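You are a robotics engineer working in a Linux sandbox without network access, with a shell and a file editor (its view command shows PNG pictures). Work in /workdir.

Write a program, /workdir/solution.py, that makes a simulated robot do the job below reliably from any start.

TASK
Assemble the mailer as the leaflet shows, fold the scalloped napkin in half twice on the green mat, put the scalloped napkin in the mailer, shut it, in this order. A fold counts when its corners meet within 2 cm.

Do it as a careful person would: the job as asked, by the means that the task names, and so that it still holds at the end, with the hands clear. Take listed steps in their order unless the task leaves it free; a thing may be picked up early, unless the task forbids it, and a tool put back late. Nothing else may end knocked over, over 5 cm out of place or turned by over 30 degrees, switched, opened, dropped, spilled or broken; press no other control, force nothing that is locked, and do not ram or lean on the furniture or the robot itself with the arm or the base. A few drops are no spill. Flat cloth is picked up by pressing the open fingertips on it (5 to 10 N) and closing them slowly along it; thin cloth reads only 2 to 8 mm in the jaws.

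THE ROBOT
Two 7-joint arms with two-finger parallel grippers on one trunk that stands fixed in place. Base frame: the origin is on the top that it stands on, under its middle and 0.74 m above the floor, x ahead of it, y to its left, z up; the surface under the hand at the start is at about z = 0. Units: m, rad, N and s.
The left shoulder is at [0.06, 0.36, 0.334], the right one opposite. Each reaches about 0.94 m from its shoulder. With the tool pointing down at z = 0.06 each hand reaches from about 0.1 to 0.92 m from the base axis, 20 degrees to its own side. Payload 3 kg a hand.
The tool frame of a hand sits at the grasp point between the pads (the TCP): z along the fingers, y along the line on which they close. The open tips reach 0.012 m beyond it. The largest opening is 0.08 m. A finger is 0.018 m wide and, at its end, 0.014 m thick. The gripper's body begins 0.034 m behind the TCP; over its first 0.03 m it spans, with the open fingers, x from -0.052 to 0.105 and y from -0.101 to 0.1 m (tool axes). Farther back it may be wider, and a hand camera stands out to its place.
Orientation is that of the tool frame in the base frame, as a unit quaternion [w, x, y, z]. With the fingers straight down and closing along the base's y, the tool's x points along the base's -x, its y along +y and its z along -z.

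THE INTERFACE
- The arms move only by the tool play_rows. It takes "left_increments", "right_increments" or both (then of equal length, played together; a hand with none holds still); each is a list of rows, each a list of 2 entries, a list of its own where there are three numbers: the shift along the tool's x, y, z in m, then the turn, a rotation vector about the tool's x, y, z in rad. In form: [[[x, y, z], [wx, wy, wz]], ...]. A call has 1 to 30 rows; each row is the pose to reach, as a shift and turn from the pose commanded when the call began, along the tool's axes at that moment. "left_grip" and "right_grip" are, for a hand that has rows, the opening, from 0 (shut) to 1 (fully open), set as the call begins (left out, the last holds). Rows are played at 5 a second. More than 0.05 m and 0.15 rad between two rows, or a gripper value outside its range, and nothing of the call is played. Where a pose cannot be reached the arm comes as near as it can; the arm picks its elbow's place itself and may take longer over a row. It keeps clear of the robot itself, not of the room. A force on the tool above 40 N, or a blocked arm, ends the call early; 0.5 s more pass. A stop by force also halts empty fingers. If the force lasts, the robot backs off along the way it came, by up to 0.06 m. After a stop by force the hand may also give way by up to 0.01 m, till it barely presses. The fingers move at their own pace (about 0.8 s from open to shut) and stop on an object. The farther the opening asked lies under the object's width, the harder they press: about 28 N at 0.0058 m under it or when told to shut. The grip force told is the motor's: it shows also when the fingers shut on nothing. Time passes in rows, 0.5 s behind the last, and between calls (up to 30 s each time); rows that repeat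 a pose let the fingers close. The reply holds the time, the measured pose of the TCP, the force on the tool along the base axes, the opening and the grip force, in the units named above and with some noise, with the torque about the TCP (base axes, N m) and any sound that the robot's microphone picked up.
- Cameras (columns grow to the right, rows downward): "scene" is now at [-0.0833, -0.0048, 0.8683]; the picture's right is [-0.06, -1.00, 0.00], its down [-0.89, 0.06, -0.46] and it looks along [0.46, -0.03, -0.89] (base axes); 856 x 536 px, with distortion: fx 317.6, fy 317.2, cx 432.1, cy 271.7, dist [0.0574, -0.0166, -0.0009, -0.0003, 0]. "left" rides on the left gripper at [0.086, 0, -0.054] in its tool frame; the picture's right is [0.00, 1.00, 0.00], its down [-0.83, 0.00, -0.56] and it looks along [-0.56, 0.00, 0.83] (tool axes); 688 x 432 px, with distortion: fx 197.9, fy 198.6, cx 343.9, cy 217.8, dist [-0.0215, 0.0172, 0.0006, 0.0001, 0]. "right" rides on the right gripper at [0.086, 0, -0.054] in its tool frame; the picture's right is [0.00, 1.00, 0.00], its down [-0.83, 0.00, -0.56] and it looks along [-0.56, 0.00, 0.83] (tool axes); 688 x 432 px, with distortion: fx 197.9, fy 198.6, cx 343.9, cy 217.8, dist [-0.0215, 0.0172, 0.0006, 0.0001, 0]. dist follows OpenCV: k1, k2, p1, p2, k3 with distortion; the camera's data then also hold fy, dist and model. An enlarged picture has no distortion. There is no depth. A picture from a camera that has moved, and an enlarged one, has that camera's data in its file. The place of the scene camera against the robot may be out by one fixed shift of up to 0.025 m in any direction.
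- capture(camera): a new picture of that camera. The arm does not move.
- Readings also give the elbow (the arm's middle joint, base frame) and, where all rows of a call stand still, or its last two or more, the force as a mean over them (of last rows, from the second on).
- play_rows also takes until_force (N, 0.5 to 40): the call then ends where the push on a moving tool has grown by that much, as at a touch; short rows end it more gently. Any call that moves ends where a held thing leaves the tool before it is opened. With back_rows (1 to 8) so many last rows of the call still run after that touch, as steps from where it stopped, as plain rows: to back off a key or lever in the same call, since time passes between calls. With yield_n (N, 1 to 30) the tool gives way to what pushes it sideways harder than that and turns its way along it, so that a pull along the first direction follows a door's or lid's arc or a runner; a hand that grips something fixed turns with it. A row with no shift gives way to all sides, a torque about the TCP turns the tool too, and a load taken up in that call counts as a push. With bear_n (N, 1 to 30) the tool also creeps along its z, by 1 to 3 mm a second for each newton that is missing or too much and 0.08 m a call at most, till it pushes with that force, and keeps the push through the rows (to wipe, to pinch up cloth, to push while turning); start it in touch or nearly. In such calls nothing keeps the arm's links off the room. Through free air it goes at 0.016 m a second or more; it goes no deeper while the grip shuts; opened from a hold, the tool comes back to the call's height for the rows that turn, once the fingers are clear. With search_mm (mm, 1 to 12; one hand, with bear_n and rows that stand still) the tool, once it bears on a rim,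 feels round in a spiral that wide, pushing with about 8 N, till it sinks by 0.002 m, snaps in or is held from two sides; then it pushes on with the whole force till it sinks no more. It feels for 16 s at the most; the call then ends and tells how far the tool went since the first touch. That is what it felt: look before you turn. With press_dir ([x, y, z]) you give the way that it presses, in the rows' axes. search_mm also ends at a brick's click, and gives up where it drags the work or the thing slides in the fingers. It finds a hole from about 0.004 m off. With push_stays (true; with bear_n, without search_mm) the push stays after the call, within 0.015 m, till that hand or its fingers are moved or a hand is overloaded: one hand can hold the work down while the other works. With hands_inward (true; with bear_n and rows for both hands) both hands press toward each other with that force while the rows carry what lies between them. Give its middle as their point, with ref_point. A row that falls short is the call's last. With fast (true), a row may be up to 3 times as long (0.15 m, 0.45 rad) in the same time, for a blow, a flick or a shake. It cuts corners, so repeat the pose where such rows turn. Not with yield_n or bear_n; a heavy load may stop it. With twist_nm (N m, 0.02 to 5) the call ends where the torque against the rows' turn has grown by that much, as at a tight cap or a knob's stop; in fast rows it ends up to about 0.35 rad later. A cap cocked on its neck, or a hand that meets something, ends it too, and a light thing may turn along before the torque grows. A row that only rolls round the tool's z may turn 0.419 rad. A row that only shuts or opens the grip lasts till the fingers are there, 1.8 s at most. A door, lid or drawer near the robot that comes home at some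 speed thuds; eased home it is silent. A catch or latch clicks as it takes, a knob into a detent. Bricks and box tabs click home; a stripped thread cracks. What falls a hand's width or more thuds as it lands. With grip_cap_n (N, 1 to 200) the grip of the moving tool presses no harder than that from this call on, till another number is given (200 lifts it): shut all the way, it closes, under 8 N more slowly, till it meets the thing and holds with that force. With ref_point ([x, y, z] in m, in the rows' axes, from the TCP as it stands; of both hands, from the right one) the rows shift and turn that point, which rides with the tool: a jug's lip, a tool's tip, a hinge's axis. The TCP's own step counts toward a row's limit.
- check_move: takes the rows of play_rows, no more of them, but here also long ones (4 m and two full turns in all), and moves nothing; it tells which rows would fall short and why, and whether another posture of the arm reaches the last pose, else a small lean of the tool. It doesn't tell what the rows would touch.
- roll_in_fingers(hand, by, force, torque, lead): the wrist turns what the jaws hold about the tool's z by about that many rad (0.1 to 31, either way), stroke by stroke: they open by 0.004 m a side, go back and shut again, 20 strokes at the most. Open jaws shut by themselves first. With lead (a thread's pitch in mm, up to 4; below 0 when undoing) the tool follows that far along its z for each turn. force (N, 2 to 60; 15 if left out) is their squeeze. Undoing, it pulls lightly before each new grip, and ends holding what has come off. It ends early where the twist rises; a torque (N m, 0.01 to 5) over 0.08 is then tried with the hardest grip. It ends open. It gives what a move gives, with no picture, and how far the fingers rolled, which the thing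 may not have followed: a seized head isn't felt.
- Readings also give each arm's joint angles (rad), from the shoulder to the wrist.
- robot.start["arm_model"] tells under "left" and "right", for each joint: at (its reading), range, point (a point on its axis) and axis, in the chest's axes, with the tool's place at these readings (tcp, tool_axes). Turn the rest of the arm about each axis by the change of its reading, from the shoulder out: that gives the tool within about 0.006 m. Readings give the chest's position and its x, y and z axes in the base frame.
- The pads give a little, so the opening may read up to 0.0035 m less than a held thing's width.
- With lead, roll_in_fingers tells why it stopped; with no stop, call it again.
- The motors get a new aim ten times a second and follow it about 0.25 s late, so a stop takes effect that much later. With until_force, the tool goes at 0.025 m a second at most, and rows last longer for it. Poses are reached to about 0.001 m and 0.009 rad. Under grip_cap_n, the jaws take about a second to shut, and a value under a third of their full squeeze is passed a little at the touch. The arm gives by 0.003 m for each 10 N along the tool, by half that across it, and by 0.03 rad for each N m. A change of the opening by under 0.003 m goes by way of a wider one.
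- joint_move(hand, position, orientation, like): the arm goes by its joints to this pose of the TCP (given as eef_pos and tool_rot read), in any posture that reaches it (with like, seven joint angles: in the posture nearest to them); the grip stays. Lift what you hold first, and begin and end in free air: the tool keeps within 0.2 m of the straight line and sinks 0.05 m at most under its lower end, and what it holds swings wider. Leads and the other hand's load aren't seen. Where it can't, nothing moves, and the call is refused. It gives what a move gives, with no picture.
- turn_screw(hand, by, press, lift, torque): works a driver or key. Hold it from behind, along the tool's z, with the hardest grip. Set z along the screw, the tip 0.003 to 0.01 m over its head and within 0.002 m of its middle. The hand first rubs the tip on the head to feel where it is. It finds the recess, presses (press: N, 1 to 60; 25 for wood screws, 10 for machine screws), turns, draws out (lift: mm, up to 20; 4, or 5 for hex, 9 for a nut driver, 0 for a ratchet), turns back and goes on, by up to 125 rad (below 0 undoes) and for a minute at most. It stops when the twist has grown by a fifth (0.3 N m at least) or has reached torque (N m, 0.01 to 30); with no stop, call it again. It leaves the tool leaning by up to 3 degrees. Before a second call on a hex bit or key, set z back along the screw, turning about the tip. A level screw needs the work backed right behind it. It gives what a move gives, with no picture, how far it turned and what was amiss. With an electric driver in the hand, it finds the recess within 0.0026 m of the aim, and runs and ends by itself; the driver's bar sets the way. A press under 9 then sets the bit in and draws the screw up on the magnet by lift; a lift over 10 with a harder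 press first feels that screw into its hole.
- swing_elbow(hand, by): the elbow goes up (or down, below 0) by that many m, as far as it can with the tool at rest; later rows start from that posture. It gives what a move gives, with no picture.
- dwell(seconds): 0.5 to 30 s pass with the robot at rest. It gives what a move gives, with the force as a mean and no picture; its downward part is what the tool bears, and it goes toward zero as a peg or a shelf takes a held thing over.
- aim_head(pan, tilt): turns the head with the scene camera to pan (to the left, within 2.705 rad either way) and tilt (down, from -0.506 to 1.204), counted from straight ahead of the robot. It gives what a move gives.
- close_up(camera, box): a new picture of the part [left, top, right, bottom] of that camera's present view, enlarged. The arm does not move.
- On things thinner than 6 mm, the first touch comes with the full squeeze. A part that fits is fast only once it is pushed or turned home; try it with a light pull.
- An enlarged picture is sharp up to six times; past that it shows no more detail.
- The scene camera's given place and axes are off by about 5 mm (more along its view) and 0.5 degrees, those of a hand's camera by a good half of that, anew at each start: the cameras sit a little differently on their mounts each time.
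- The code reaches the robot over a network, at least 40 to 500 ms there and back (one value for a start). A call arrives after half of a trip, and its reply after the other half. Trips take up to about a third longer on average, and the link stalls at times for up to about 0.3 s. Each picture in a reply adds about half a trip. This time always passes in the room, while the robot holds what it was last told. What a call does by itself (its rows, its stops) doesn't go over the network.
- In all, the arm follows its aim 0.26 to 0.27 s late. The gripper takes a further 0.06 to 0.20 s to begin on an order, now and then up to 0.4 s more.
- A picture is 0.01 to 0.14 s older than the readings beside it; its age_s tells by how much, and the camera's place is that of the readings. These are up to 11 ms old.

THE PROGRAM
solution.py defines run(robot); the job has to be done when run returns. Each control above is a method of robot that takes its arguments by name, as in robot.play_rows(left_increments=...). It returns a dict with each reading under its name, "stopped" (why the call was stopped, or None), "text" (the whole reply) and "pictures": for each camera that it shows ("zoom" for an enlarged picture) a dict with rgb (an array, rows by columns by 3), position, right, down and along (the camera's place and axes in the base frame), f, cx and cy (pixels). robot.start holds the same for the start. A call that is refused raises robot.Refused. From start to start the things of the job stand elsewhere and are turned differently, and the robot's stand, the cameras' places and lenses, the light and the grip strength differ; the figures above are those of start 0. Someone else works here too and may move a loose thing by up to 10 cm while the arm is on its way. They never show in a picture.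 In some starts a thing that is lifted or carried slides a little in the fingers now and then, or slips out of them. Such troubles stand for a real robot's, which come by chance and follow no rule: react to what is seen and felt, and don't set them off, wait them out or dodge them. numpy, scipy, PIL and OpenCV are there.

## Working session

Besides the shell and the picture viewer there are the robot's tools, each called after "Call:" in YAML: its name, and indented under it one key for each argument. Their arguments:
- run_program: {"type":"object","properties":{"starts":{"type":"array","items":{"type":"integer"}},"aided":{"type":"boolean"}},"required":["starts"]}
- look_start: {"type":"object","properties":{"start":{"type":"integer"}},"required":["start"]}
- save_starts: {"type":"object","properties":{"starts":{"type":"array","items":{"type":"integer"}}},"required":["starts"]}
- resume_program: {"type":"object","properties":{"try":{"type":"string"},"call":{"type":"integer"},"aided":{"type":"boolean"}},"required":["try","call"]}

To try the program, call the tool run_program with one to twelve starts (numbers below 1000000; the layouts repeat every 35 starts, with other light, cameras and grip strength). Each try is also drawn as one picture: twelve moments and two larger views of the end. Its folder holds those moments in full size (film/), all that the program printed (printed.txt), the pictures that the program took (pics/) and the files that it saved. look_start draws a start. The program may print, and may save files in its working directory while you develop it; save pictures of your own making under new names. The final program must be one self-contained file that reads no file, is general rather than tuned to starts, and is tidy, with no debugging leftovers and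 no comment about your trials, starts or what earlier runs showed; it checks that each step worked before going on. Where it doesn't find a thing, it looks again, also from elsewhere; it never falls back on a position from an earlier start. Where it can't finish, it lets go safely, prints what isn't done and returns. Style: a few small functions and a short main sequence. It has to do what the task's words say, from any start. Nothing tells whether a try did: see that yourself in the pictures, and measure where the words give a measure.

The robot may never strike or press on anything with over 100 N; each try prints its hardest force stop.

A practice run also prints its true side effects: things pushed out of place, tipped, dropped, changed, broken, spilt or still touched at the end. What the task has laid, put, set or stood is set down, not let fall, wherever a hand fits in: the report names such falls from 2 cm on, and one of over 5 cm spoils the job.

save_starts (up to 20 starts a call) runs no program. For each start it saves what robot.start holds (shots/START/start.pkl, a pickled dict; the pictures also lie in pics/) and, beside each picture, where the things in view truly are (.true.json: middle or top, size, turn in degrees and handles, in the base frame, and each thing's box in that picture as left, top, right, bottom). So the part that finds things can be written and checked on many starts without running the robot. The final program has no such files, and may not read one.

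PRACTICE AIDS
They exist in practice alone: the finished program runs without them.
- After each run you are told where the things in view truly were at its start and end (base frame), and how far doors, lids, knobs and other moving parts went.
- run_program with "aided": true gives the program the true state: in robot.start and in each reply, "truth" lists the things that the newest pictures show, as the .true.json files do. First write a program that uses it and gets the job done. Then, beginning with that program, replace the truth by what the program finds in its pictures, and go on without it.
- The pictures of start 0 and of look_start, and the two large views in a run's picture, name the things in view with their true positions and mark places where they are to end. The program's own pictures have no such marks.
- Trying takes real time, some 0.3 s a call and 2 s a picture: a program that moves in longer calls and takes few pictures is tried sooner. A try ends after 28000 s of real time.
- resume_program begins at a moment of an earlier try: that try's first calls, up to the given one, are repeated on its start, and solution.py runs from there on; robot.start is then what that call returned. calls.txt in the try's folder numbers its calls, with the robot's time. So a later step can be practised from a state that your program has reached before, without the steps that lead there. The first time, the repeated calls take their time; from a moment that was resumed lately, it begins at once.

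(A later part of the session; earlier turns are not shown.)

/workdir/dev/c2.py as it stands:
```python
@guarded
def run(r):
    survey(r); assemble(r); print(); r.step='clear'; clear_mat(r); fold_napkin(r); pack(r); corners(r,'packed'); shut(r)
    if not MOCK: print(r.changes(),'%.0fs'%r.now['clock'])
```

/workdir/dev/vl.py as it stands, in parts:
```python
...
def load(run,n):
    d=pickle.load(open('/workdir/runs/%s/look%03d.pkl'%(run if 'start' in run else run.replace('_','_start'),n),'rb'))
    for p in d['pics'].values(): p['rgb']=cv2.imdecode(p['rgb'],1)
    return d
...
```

View /tmp/a.png

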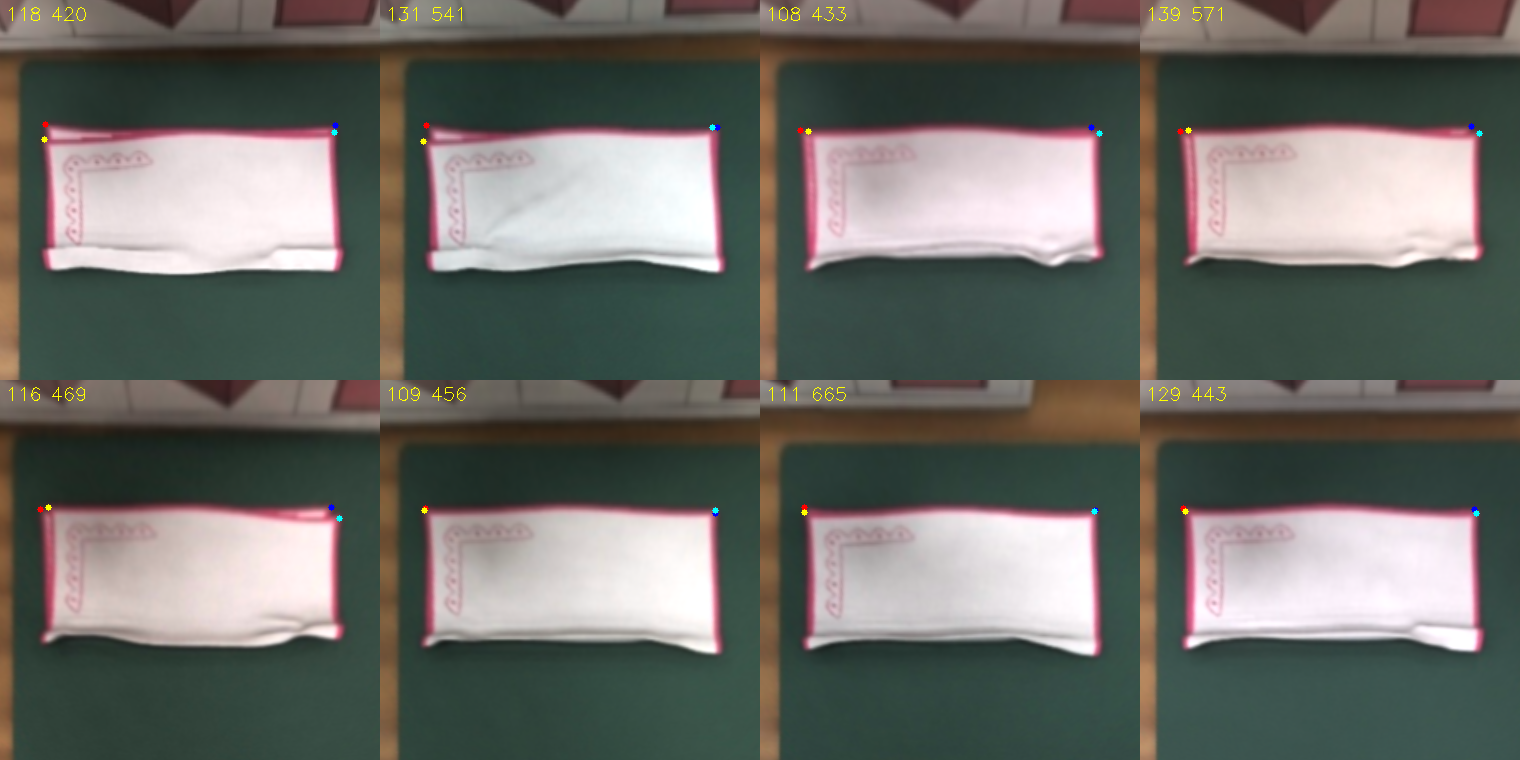

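```bash
cd /workdir && S=$(ls -d runs/071_* | sed 's/.*start//' | sort -n | tr '\n' ' '); cat > /tmp/p.py <<E
import pickle,glob,numpy as np
for run in ('071','070'):
  for p in sorted(glob.glob(f'/workdir/runs/{run}_start*')):
    f=sorted(glob.glob(p+'/nap*.pkl'))
    if len(f)<2: continue
    d=pickle.load(open(f[1],'rb')); C=np.round(1000*(np.array(d['T']['scalloped napkin']['own_corners'])-[*d['mat'],0])).astype(int)
    print(p[-12:].strip('/'),'L',(C[3]-C[0])[:2],'R',(C[2]-C[1])[:2],end=' | ')
E
python3 /tmp/p.py; python3 dev/nv.py 071 1 4 0.16 $S; sed -n '/^def fold_by_ridge/,/^def fold_over/p' runs/071_start6/solution.py | tail -12
```

```text
s/071_start0 L [-1  0] R [4 0] | s/071_start1 L [-24  -1] R [-17  -1] | 071_start10 L [ 3 -9] R [-4 -8] | s/071_start2 L [ 5 -5] R [ 2 -6] | 071_start20 L [246   4] R [242   4] | 071_start22 L [ 5 -7] R [ 0 -7] | 071_start27 L [ 2 -1] R [ 3 -1] | s/071_start4 L [3 0] R [4 0] | s/071_start5 L [-6  1] R [5 0] | s/071_start6 L [0 0] R [2 0] | s/071_start7 L [-6 -4] R [-7 -4] | s/071_start8 L [-3 -2] R [-2 -3] | 070_start103 L [ 5 -6] R [-3 -5] | 070_start70 L [-6  1] R [4 2] | 070_start71 L [-2 -1] R [0 0] | 070_start72 L [-2 -6] R [-5 -5] | 070_start78 L [-4  2] R [7 2] | 070_start90 L [-19   5] R [22 -4] | 070_start92 L [-4 -1] R [ 0 -1] | 070_start96 L [ 2 -1] R [ 5 -1] | 070_start99 L [ 0 -4] R [ 3 -5] |     for hand in (first, other(first)):
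        travel(rig, hand, shift(z=0.02) @ spots[hand], opening)
    for hand, spot in spots.items():
        pinch(rig, hand, spot, opening)
    far = napkin.middle[:3, 0]
    rig.move({hand: [shift(*out * far + z * UP) @ spot
                     for out, z in ((0, 0.03), (0.3 * length, 0.8 * length), (length + 0.01, length + 0.03))]
              for hand, spot in spots.items()}, speed=0.1, rest=4)
    lay(rig, spots, far, length)


def fold_over(rig, hand, napkin):
```

View /tmp/a.png

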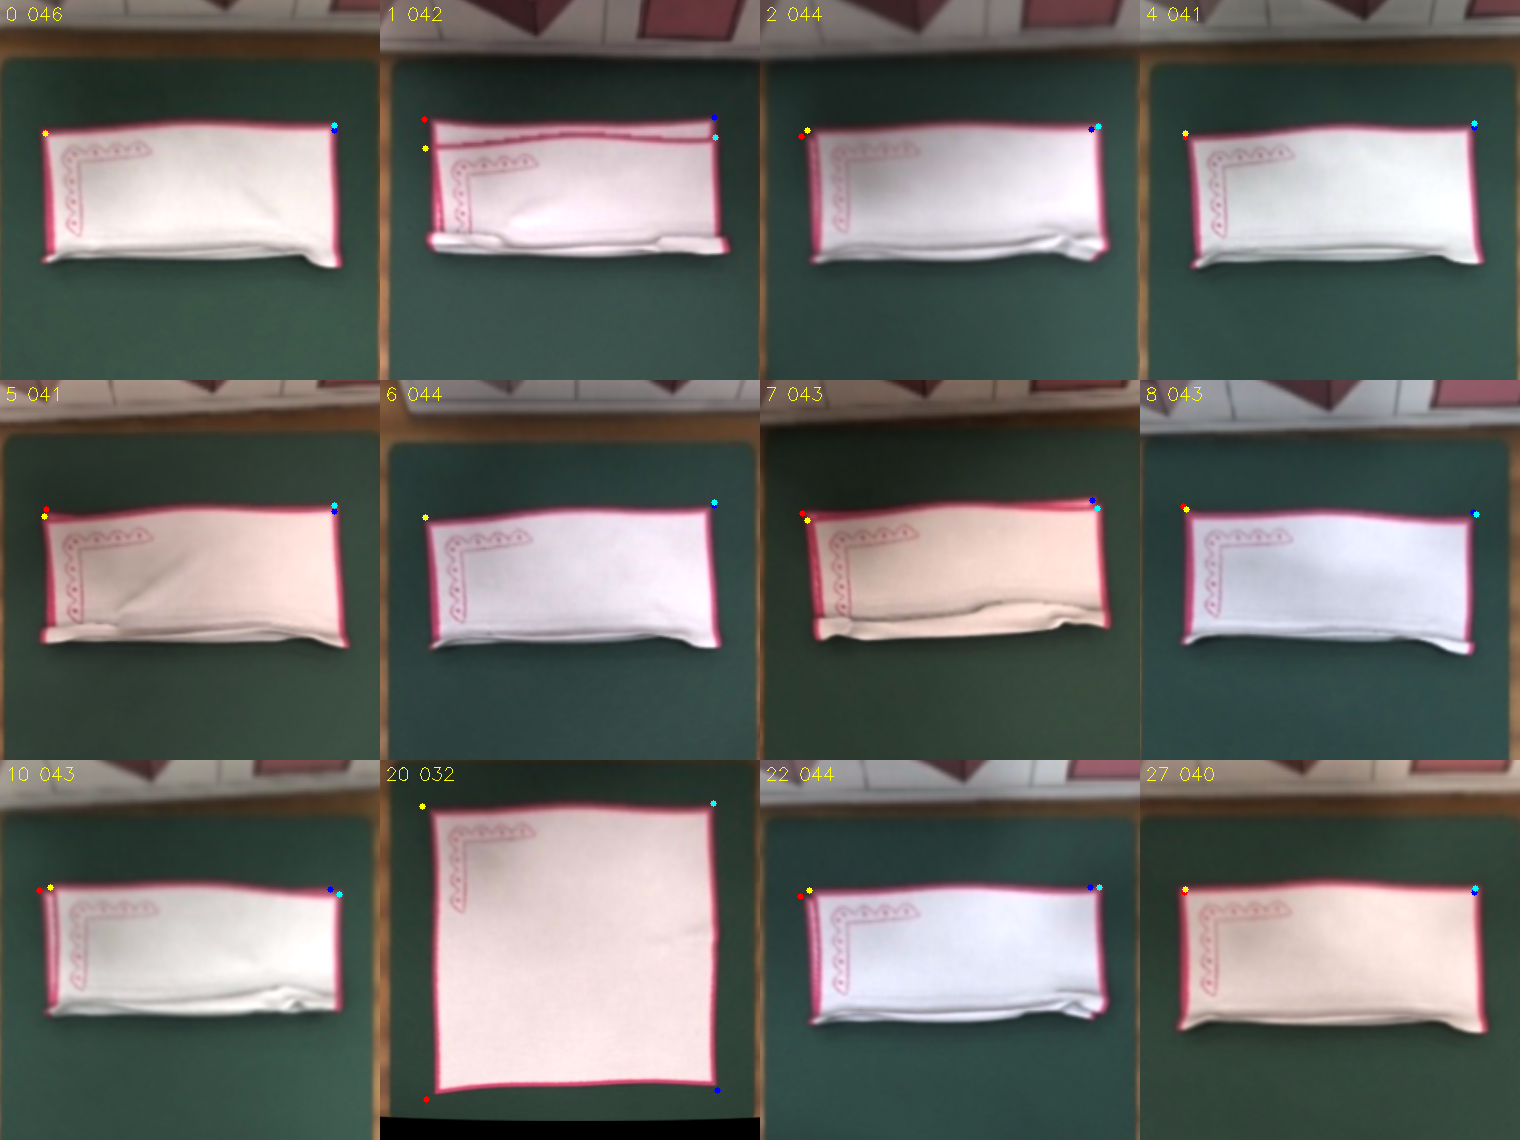

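```bash
cd /workdir; wc src/*.py dev/aid.py dev/c2.py; cat src/box.py
```

```text
   361   2281  17561 src/box.py
    66    419   3495 src/card.py
   222   1098   9222 src/core.py
   204    986   8230 src/main.py
   141    992   7030 src/napkin.py
   436   3093  23441 src/plan.py
   454   3119  24527 src/see.py
   161    655  10870 dev/aid.py
     4     16    201 dev/c2.py
  2049  12659 104577 total


# ---------------------------------------------------------------- assembling the mailer

SQUARE = 82          # a fold counts as square from this angle on


def sweep(start, end, step=6):
    return np.linspace(start, end, int(abs(end - start) / step) + 2)


def hold_down(rig, hand, touching, newtons=14, opening=0.08):
    travel(rig, hand, shift(z=0.015) @ touching, opening)
    rig.press(hand, touching, newtons)


def hold_side(rig, hand, side, lean=0):
    """Press on a flat side wall; a hand that leans out has its camera outside."""
    touching = tool((0.185, -0.005, CARD), 0 if lean else 180, lean, 0, (HALF, 0, 0))
    hold_down(rig, hand, rig.box @ mirror(touching, side))


def let_up(rig, hand, height=0.06):
    rig.go(hand, shift(z=0.008) @ rig.aim[hand], speed=0.03)
    rig.go(hand, shift(z=height) @ rig.aim[hand])


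def take_front_wall(rig, hand='left', side=-1):
    """Grip the front wall upright near its end on `side`, leaning out of the other hand's way."""
    def at(y, z):
        return shift(y=y) @ spin(ACROSS, 5, (0, -WALL_Y, 0)) @ mirror(tool((0.066, -WALL_Y, z), 0, 15, 0), side)
    if rig.holder == (hand, side):
        return
    early, low = -0.01 * (rig.folds['front'] < 70), 0.032 if rig.packed else 0.018
    travel(rig, hand, rig.box @ at(early, 0.065), grip=0.08 if early else 0.03)
    rig.go(hand, rig.box @ at(early, 0.011 if early else low), speed=0.08)
    if early:
        rig.go(hand, rig.box @ at(0, 0.011), grip=0.06, speed=0.02)
        rig.go(hand, rig.aim[hand], grip=0.03, rest=1)
        rig.go(hand, rig.box @ at(0, low + 0.002), grip=0, speed=0.01)
        rig.go(hand, rig.box @ at(0, low), speed=0.01)
    rig.grasp(hand, 'the front wall')
    rig.holder, rig.held, rig.folds['front'] = (hand, side), at(0, low), 85


def hold_front_wall(rig, hand, side, newtons=10):
    take_front_wall(rig, hand, side)
    rig.go(hand, shift(z=-0.0004 * newtons) @ rig.box @ rig.held, speed=0.01)


def end_hold(rig):
    """Note that the front wall is held no more: it springs back unless a side wall keeps it up."""
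    if rig.holder:
        rig.holder, rig.folds['front'] = None, 86 if rig.clicked else 52


def let_go(rig):
    if rig.holder:
        hand = rig.holder[0]
        rig.go(hand, rig.box @ rig.held, speed=0.02)
        end_hold(rig)
        release(rig, hand, 0.03 if rig.clicked else 0.08)


def release(rig, hand, opening=0.08, back=0.05):
    rig.set_grip(hand, opening)
    rig.go(hand, rig.aim[hand] @ shift(z=-back), speed=0.1)


def slide_box(rig, path):
    rig.go(rig.holder[0], *[place @ rig.held for place in [rig.box] + path], speed=0.08, rate=0.5, rest=1)
    rig.box = path[-1]


def carry_blank(rig, grip, path):
    """Clamp the flat blank by opposite edges between the shut fingers of both hands, and slide it along `path`."""
    outward = (grip['left'] - grip['right'])[:3, 3]
    outward /= np.linalg.norm(outward)

    def hands(place, out, z=0.):
        return {hand: [between(rig.box, place, t) @ shift(*side * out * outward + z * UP) @ grip[hand]
                       for t in (1 / 3, 2 / 3, 1)] for hand, side in zip(HANDS, (1, -1))}

    def squeeze(place, out):
        for hand in HANDS:
            rig.settle(hand)
        rig.move(hands(place, out), speed=0.04, rate=0.2, rest=1)
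        rig.box = place
        return (rig.force('left') - rig.force('right')) @ place[:3, :3] @ outward / 2
    for hand, poses in hands(rig.box, 0.007, 0.02).items():
        travel(rig, hand, poses[0], grip=0)
    rig.move(hands(rig.box, 0.007, 0.003), speed=0.05)
    squeeze(rig.box, 0.007)
    out = 0.
    for place in [rig.box] + path:
        while squeeze(place, out) < 2 and out > -0.004:
            out -= 0.0006
        if out <= -0.004:     # it has slipped out
            break
    squeeze(rig.box, 0.006)
    rig.move(hands(rig.box, 0.006, 0.05))


def edge_pose(first, second, lean=0., overlap=0.):
    """Open fingers at a flap's edge (frame: y into the flap); each is given as (advance, height)."""
    (y1, z1), (y2, z2) = first, second
    span = 0.08 + THICK
    return (shift(0, (y1 + y2) / 2, (z1 + z2) / 2 + 0.07 * abs(z1 - z2))
            @ spin(UP, np.degrees((y1 - y2) / span))
            @ spin((0, -1, 0), np.degrees((z1 - z2) / span))
            @ tool((0, 0, 0), -90, lean, -90, (-HALF, 0, -overlap)))


def walk_edge_up(rig, hand, edge, push=6, low=0.0014, high=0.015):
    """Get the edge of a flat flap onto the faces of the fingers; returns the edge frame as felt.

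    One finger lifts the edge by friction, the other stays low and takes it over.
    """
    start = edge @ edge_pose((-0.004, low), (-0.008, low))
    travel(rig, hand, shift(z=0.02) @ start, grip=0.08)
    rig.go(hand, shift(z=0.003) @ start, speed=0.05, rest=2)
    rig.settle(hand)
    rig.go(hand, start, speed=0.02)
    edge, inward = edge @ shift(y=-0.004), edge[:3, 1]
    leaning = [((0, z), (0, z), lean, (z - 0.002 - 2 * HALF * sin(lean)) / cos(lean))
               for lean, z in zip((8, 16, 24, 32), np.linspace(high, 0.018, 4))]
    for steps, rest in (([((0, low), (-0.004, low))], 8),
                        ([((0, high), (-0.004, low)), ((0, high), (0, low)), ((-0.004, high), (0, low))], 1),
                        ([((-0.004, 0.002), (0, 0.002)), ((0, 0.002), (0, 0.002))] + leaning, 1)):
        poses = [edge @ edge_pose(*step) for step in steps]
        rig.go(hand, *poses, speed=0.006, rate=0.2 if len(steps) > 3 else 0.08, rest=rest, bear_n=push,
               press_dir=(rig.aim[hand][:3, :3].T @ inward).tolist())
        edge = edge @ shift(y=(rig.aim[hand] - poses[-1])[:3, 3] @ inward)
    return edge


def raise_front_wall(rig):
    hold_down(rig, 'right', rig.box @ tool((0, 0.04, CARD + 0.0533 * sin(5.5)), 180, 5.5, 90), 18)
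    edge = walk_edge_up(rig, 'left', rig.box @ flat(0, -WALL_Y - WALL, 0))
    arc = [(WALL * (1 - cos(t)) + 0.003, 0.012 + WALL * sin(t)) for t in (10, 18, 26, 35, 50, 70, 90)]
    rig.go('left', *[edge @ edge_pose(p, p, 35, 0.007) for p in arc], speed=0.02, rate=0.3, rest=2)
    rig.go('left', shift(*-0.045 * edge[:3, 1]) @ rig.aim['left'], speed=0.04)
    rig.folds['front'] = 48
    let_up(rig, 'right')


def lid_arc(box, start, end):
    """Poses of a hand behind the lid that take it from one slope to another."""
    poses = []
    for slope in sweep(start, end):
        r = LID_REACH - np.interp(slope, (15, 30, 60, 112, 135, 155), (0.004, 0.01, 0.02, 0.03, 0.11, 0.14))
        lean = np.interp(slope, (15, 45, 100, 130, 155), (5, 12, 20, 20, 15))
        poses.append(box @ tool((0, WALL_Y + r * cos(slope), r * sin(slope)), 90, lean, 90, (-HALF, 0, 0)))
    return poses


def raise_back_wall(rig, x=0.07, lean=12, angle=58):
    """Break the back crease by swinging the base up round it."""
    def swung(start, end):
        return [rig.box @ shift(0, 2 * WALL_Y - 0.171 * cos(t) - 0.002 * (1 - sin(t)), 0.171 * sin(t)) @ rig.held
                for t in sweep(start, end)]
    take_front_wall(rig)
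    hold_down(rig, 'right', rig.box @ tool((x, 0.11, CARD), 90, lean, 90, (HALF, 0, 0)), 15, 0)
    rig.go('left', *swung(0, angle), speed=0.08, rest=1)
    rig.call('dwell', seconds=3)
    rig.go('left', *swung(angle, 34), speed=0.1)
    rig.go('right', shift(z=0.008) @ rig.aim['right'], speed=0.03)
    rig.go('right', rig.box @ shift(0.03, 0.03, 0.12) @ np.linalg.inv(rig.box) @ rig.aim['right'])
    rig.go('left', *swung(34, 0), speed=0.1, rest=1, folding={'back': 26})


def crease_back_wall(rig, hand, side, lean, angle=145):
    hold_side(rig, other(hand), side, lean)
    start = rig.folds['back'] - 11
    travel(rig, hand, lid_arc(rig.box, start, start)[0], grip=0.05)
    rig.go(hand, *lid_arc(rig.box, start, angle), speed=0.12, rest=1, folding={'back': angle})
    rig.call('dwell', seconds=4)
    rig.go(hand, *lid_arc(rig.box, angle, 65), speed=0.12, rest=1, folding={'back': 78, 'lid': 8})
    let_up(rig, other(hand))


def fold_ear(rig, hand, side, end):
    """Fold an ear of the front (`end` -1) or back (1) wall far enough that it stays square."""
    name = 'back ear' if end > 0 else 'front ear'
    wall = panel_poses(np.eye(4), rig.folds)[name.split()[0]]

    def pusher(t, clear=0.):
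        ear = wall @ spin((0, -1, 0), t, (0.095, 0, CARD / 2))
        normal = -ear[:3, 2]
        if end > 0:
            pose, along = tool((0, 0, 0), np.interp(t, (10, 110, 150), (0, -75, -95)), 12, -65), 0.068
        else:
            pose, along = tool((0, 0, 0), 0, 10, 40), 0.05
        corners = [pose[:3, :3] @ (x, y * (THICK + 0.25 * z), -z) for x in (-HALF, HALF) for y in (-1, 1)
                   for z in (0, 0.018)]
        stand_off = CARD / 2 + clear - min(corner @ normal for corner in corners)
        up = np.interp(t, (0, 30), (0.027 if end > 0 else 0.018, 0.018))
        at = apply(ear, (0.095 + np.interp(t, (0, 140), (along, 0.043)), end * (WALL_Y + up), CARD / 2))
        return rig.box @ mirror(shift(*at + stand_off * normal) @ pose, side)
    first, last = rig.folds[name, side], 161 if end > 0 else 157
    start = pusher(first - 3, 0.008)
    travel(rig, hand, shift(*0.025 * side * (end > 0) * rig.box[:3, 0]) @ start, grip=0)
    rig.go(hand, start, *[pusher(t) for t in sweep(first, last, 10)], speed=0.06, rest=1, folding={(name, side): 90})
    rig.call('dwell', seconds=3)
    rig.go(hand, *[pusher(t) for t in sweep(last, 80, 10)], speed=0.08)
    rig.go(hand, shift(*0.02 * side * (end > 0) * rig.box[:3, 0] + 0.05 * UP) @ rig.aim[hand])


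def fold_ears(rig, hand, side):
    hold_front_wall(rig, other(hand), -side)
    for end, name in ((-1, 'front ear'), (1, 'back ear')):
        if rig.folds[name, side] < SQUARE:
            fold_ear(rig, hand, side, end)


def close_side(rig, hand, side):
    """Stand a side wall up, roll its inner wall over the ears and pinch the tabs home."""
    def pusher(x, z, lean, across):
        """The point of the finger ends that lies `across` from the hand's middle, inward, is at (x, z)."""
        return rig.box @ mirror(tool((x, -0.046, z), -90, lean, 0, (0, across, 0)), side)

    def on_arc(t, opening=0.):
        r = np.interp(t, (7, 40), (0.087, 0.083))
        return pusher(0.098 + r * cos(t), CARD / 2 + r * sin(t), 20, opening / 2 + THICK)

    def on_inner_wall(bend, along):
        x = 0.098 - 0.0067 * sin(bend / 2) - along * sin(bend) + CARD / 2 * cos(bend)
        z = 0.0498 + 0.0067 * cos(bend / 2) + along * cos(bend) + CARD / 2 * sin(bend)
        return pusher(x, z, 20, wide / 2 + THICK)
    holder, wide = other(hand), 0.05
    hold_front_wall(rig, holder, -side)
    held, pressing = rig.box @ rig.held, rig.aim[holder]
    far = 0.098 if rig.folds['outer', -side] > 45 else 0.2
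    roll = spin(rig.box[:3, 1], -side * np.degrees(0.048 / (0.2 + far)), apply(rig.box, (-side * far, 0, 0)))
    travel(rig, hand, shift(*0.035 * side * rig.box[:3, 0] + 0.004 * UP) @ on_arc(7), grip=0)
    rig.go(holder, held, roll @ held, speed=0.04, rate=0.15, rest=1)
    rig.go(hand, on_arc(7), speed=0.04, rest=1)
    rig.go(holder, held, pressing, speed=0.02, rate=0.1, rest=1)
    rig.go(hand, *[on_arc(t) for t in sweep(7, 52)], speed=0.04, rest=1)
    rig.folds.update({('outer', side): 51, ('top', side): 50, ('inner', side): 30})     # should it spring back
    rig.go(hand, *[on_arc(t, wide) for t in sweep(66, 88)], grip=wide, speed=0.04, rest=1)
    rig.go(hand, *[on_inner_wall(t, 0.026 + t / 7000) for t in sweep(10, 70, 10)], speed=0.03, rest=1)
    rig.go(hand, pusher(0.129, 0.042, 20, -wide / 2), speed=0.02, rest=2)     # lets the ears swing back
    rig.go(hand, pusher(0.099, 0.047, 18, 0), pusher(0.093, 0.04, 8, 0), pusher(0.085, 0.033, 0, 0), grip=0.036,
           speed=0.02)
    clicks = rig.clicks
    for z in (0.033, 0.03, 0.018, 0.013, 0.03, 0.016, 0.02, 0.013):
        rig.go(hand, pusher(0.088, z, 0, 0), pusher(0.0935, z, 0, 0), speed=0.025)
        rig.set_grip(hand, 0, rest=3)
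        if 0.006 < rig.width(hand) < 0.0115:
            click_home(rig, hand, clicks)
        rig.go(hand, pusher(0.0935, z, 0, 0), grip=0.027, grip_cap_n=200, rest=2, speed=0.025)
        if rig.clicks > clicks:
            rig.clicked.add(side)
            rig.folds.update({'back': 86, ('front ear', side): 90, ('back ear', side): 90,
                              ('outer', side): 89.5, ('top', side): 79, ('inner', side): 100})
            break
    rig.go(hand, pusher(0.0935, 0.075, 0, 0), speed=0.1)


def click_home(rig, hand, clicks):
    """With a side wall pinched lightly, draw its inner layer down till the tabs are heard."""
    rig.go(hand, rig.aim[hand], grip=0, grip_cap_n=12, rest=2)
    for _ in range(3):
        if rig.clicks > clicks or rig.force(hand)[2] > 28:
            break
        rig.go(hand, shift(z=-0.004) @ rig.aim[hand], speed=0.01, rest=1)


# ---------------------------------------------------------------- the lid
# Lid frame: origin on its hinge, z along it, y out of its top; its tilt is 0 upright and 90 shut.

LID = 0.1697


def lid_frame(tilt):
    return shift(0, 0.089, 0.0495) @ spin(ACROSS, tilt)


def lid_tilt(rig):
    return rig.folds['back'] + rig.folds['lid'] - 90


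def fold_wing(rig, hand, side, lean=45, facing=0, angle=105):
    def gripping(t, back=0.):
        pose = spin(UP, -t, (0.087, 0, 0)) @ tool((0.104, 0, 0.132), facing, lean, 0) @ shift(z=-back)
        return rig.box @ lid_frame(lid_tilt(rig)) @ mirror(pose, side)
    hold_front_wall(rig, other(hand), -side)
    travel(rig, hand, gripping(0, 0.045), grip=0.05)
    rig.go(hand, gripping(0), speed=0.08)
    rig.grasp(hand, 'a flap of the lid')
    rig.go(hand, *[gripping(t) for t in sweep(0, angle, 8)], rest=1, folding={('wing', side): angle})
    rig.call('dwell', seconds=3)
    rig.go(hand, *[gripping(t) for t in sweep(angle, 60, 8)], folding={('wing', side): 60})
    release(rig, hand, 0.03, 0.045)


def fold_tuck(rig, hand, side, lean=0, facing=0, angle=100):
    def gripping(t, back=0.):
        pose = spin(ACROSS, t, (0, 0, LID)) @ tool((0.03, 0, LID + 0.011), facing, lean, 0) @ shift(z=-back)
        return rig.box @ lid_frame(lid_tilt(rig)) @ mirror(pose, side)
    hold_front_wall(rig, other(hand), -side)
    travel(rig, hand, gripping(0, 0.045), grip=0.06)
    rig.go(hand, gripping(0), speed=0.08)
    rig.grasp(hand, 'a flap of the lid')
    rig.go(hand, *[gripping(t) for t in sweep(0, angle, 8)], rest=1, folding={'tuck': angle})
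    rig.call('dwell', seconds=3)
    rig.go(hand, *[gripping(t) for t in sweep(angle, 58, 8)], folding={'tuck': 58})
    release(rig, hand, 0.03, 0.045)


def lower_lid(rig, pitch=55, lean=45, end=78, stay=63):
    """Clamp the wings in with both hands and bring the lid down till the side walls hold them."""
    def clamps(tilt, out=0., sink=0.):
        pose = (shift(0.085 + out, -0.002, 0.135 - sink) @ spin(UP, -6) @ spin(ACROSS, -pitch - 0.7 * max(0, tilt - 58))
                @ tool((0, 0, 0), 0, lean, 0, (-HALF, 0, 0)))
        return {hand: rig.box @ lid_frame(tilt) @ mirror(pose, side) for hand, side in zip(HANDS, (-1, 1))}

    def both(stages, **options):
        rig.move({hand: [stage[hand] for stage in stages] for hand in HANDS}, **options)
    start = lid_tilt(rig)
    for hand in HANDS:
        travel(rig, hand, clamps(start, 0.04)[hand], grip=0)
    both([clamps(start, 0.02), clamps(start)], speed=0.02, rest=1, folding={('wing', 1): 90, ('wing', -1): 90})
    both([clamps(t, 0, np.interp(t - start, (0, 5, 50), (0, 0.002, 0.001))) for t in sweep(start, end, 4)],
         speed=0.05, rest=1, folding={'lid': end + 4})
    rig.call('dwell', seconds=5)
    both([clamps(t) for t in sweep(end, stay, 4)], speed=0.05, rest=1, folding={'lid': stay})
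    both([clamps(stay, 0.015)], speed=0.02)
    both([clamps(stay, 0.04), clamps(20, 0.04)], speed=0.12)


def tuck_in(rig, hand, side, stop_lean=30, stop_nod=18, lean=21):
    """With the other hand as a stop behind the mailer, curl the tuck in behind the front wall and press the lid shut."""
    def curling(tilt, out=0.):
        pose = tool((0.012, -0.166 - out, -0.018), 180, 32, -90, (0, -0.02, 0), lean)
        return rig.box @ lid_frame(tilt) @ mirror(spin(ACROSS, -90) @ pose, side)

    def on_lid(z):
        return rig.box @ mirror(tool((0.005, -0.07, z), 180, 0, 0, (HALF, 0.0266, 0), lean), side)
    stop = rig.box @ mirror(tool((0.02, 0.092, 0.029), 90, stop_lean, 0, (-HALF, 0, 0), stop_nod), side)
    travel(rig, other(hand), shift(*0.012 * rig.box[:3, 1]) @ stop, grip=0.04)
    rig.go(other(hand), stop, speed=0.03)
    tilt = np.clip(lid_tilt(rig) + 6, 68, 75)
    travel(rig, hand, curling(50, 0.022), grip=0.04)
    rig.go(hand, *[curling(t, 0.022) for t in sweep(50, tilt)], speed=0.05, rest=1, folding={'lid': tilt + 4})
    for out in (0, -0.003, -0.006, -0.009):
        rig.go(hand, curling(tilt - 1, out + 0.003), curling(tilt, out), speed=0.03, rest=1, folding={'tuck': 102})
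        rig.go(hand, *[curling(t, out) for t in sweep(tilt, 80, 3)], speed=0.02, rest=1, folding={'lid': 84})
        if rig.force(hand)[2] < 10:     # more means that the tuck stands on the front wall
            break
    else:
        rig.go(hand, curling(60, out), curling(55, 0.022), speed=0.03, folding={'lid': 60, 'tuck': 60})
        raise Failed('the tuck would not go in')
    rig.go(hand, curling(80, 0.015), on_lid(0.11), speed=0.05)
    rig.go(hand, on_lid(0.06), speed=0.04)
    rig.press(hand, on_lid(0.0511), 8)
    rig.call('dwell', seconds=4)
    let_up(rig, hand)
    rig.go(other(hand), shift(*0.015 * rig.box[:3, 1]) @ stop, speed=0.05)
    rig.folds.update(lid=90, tuck=90)
```

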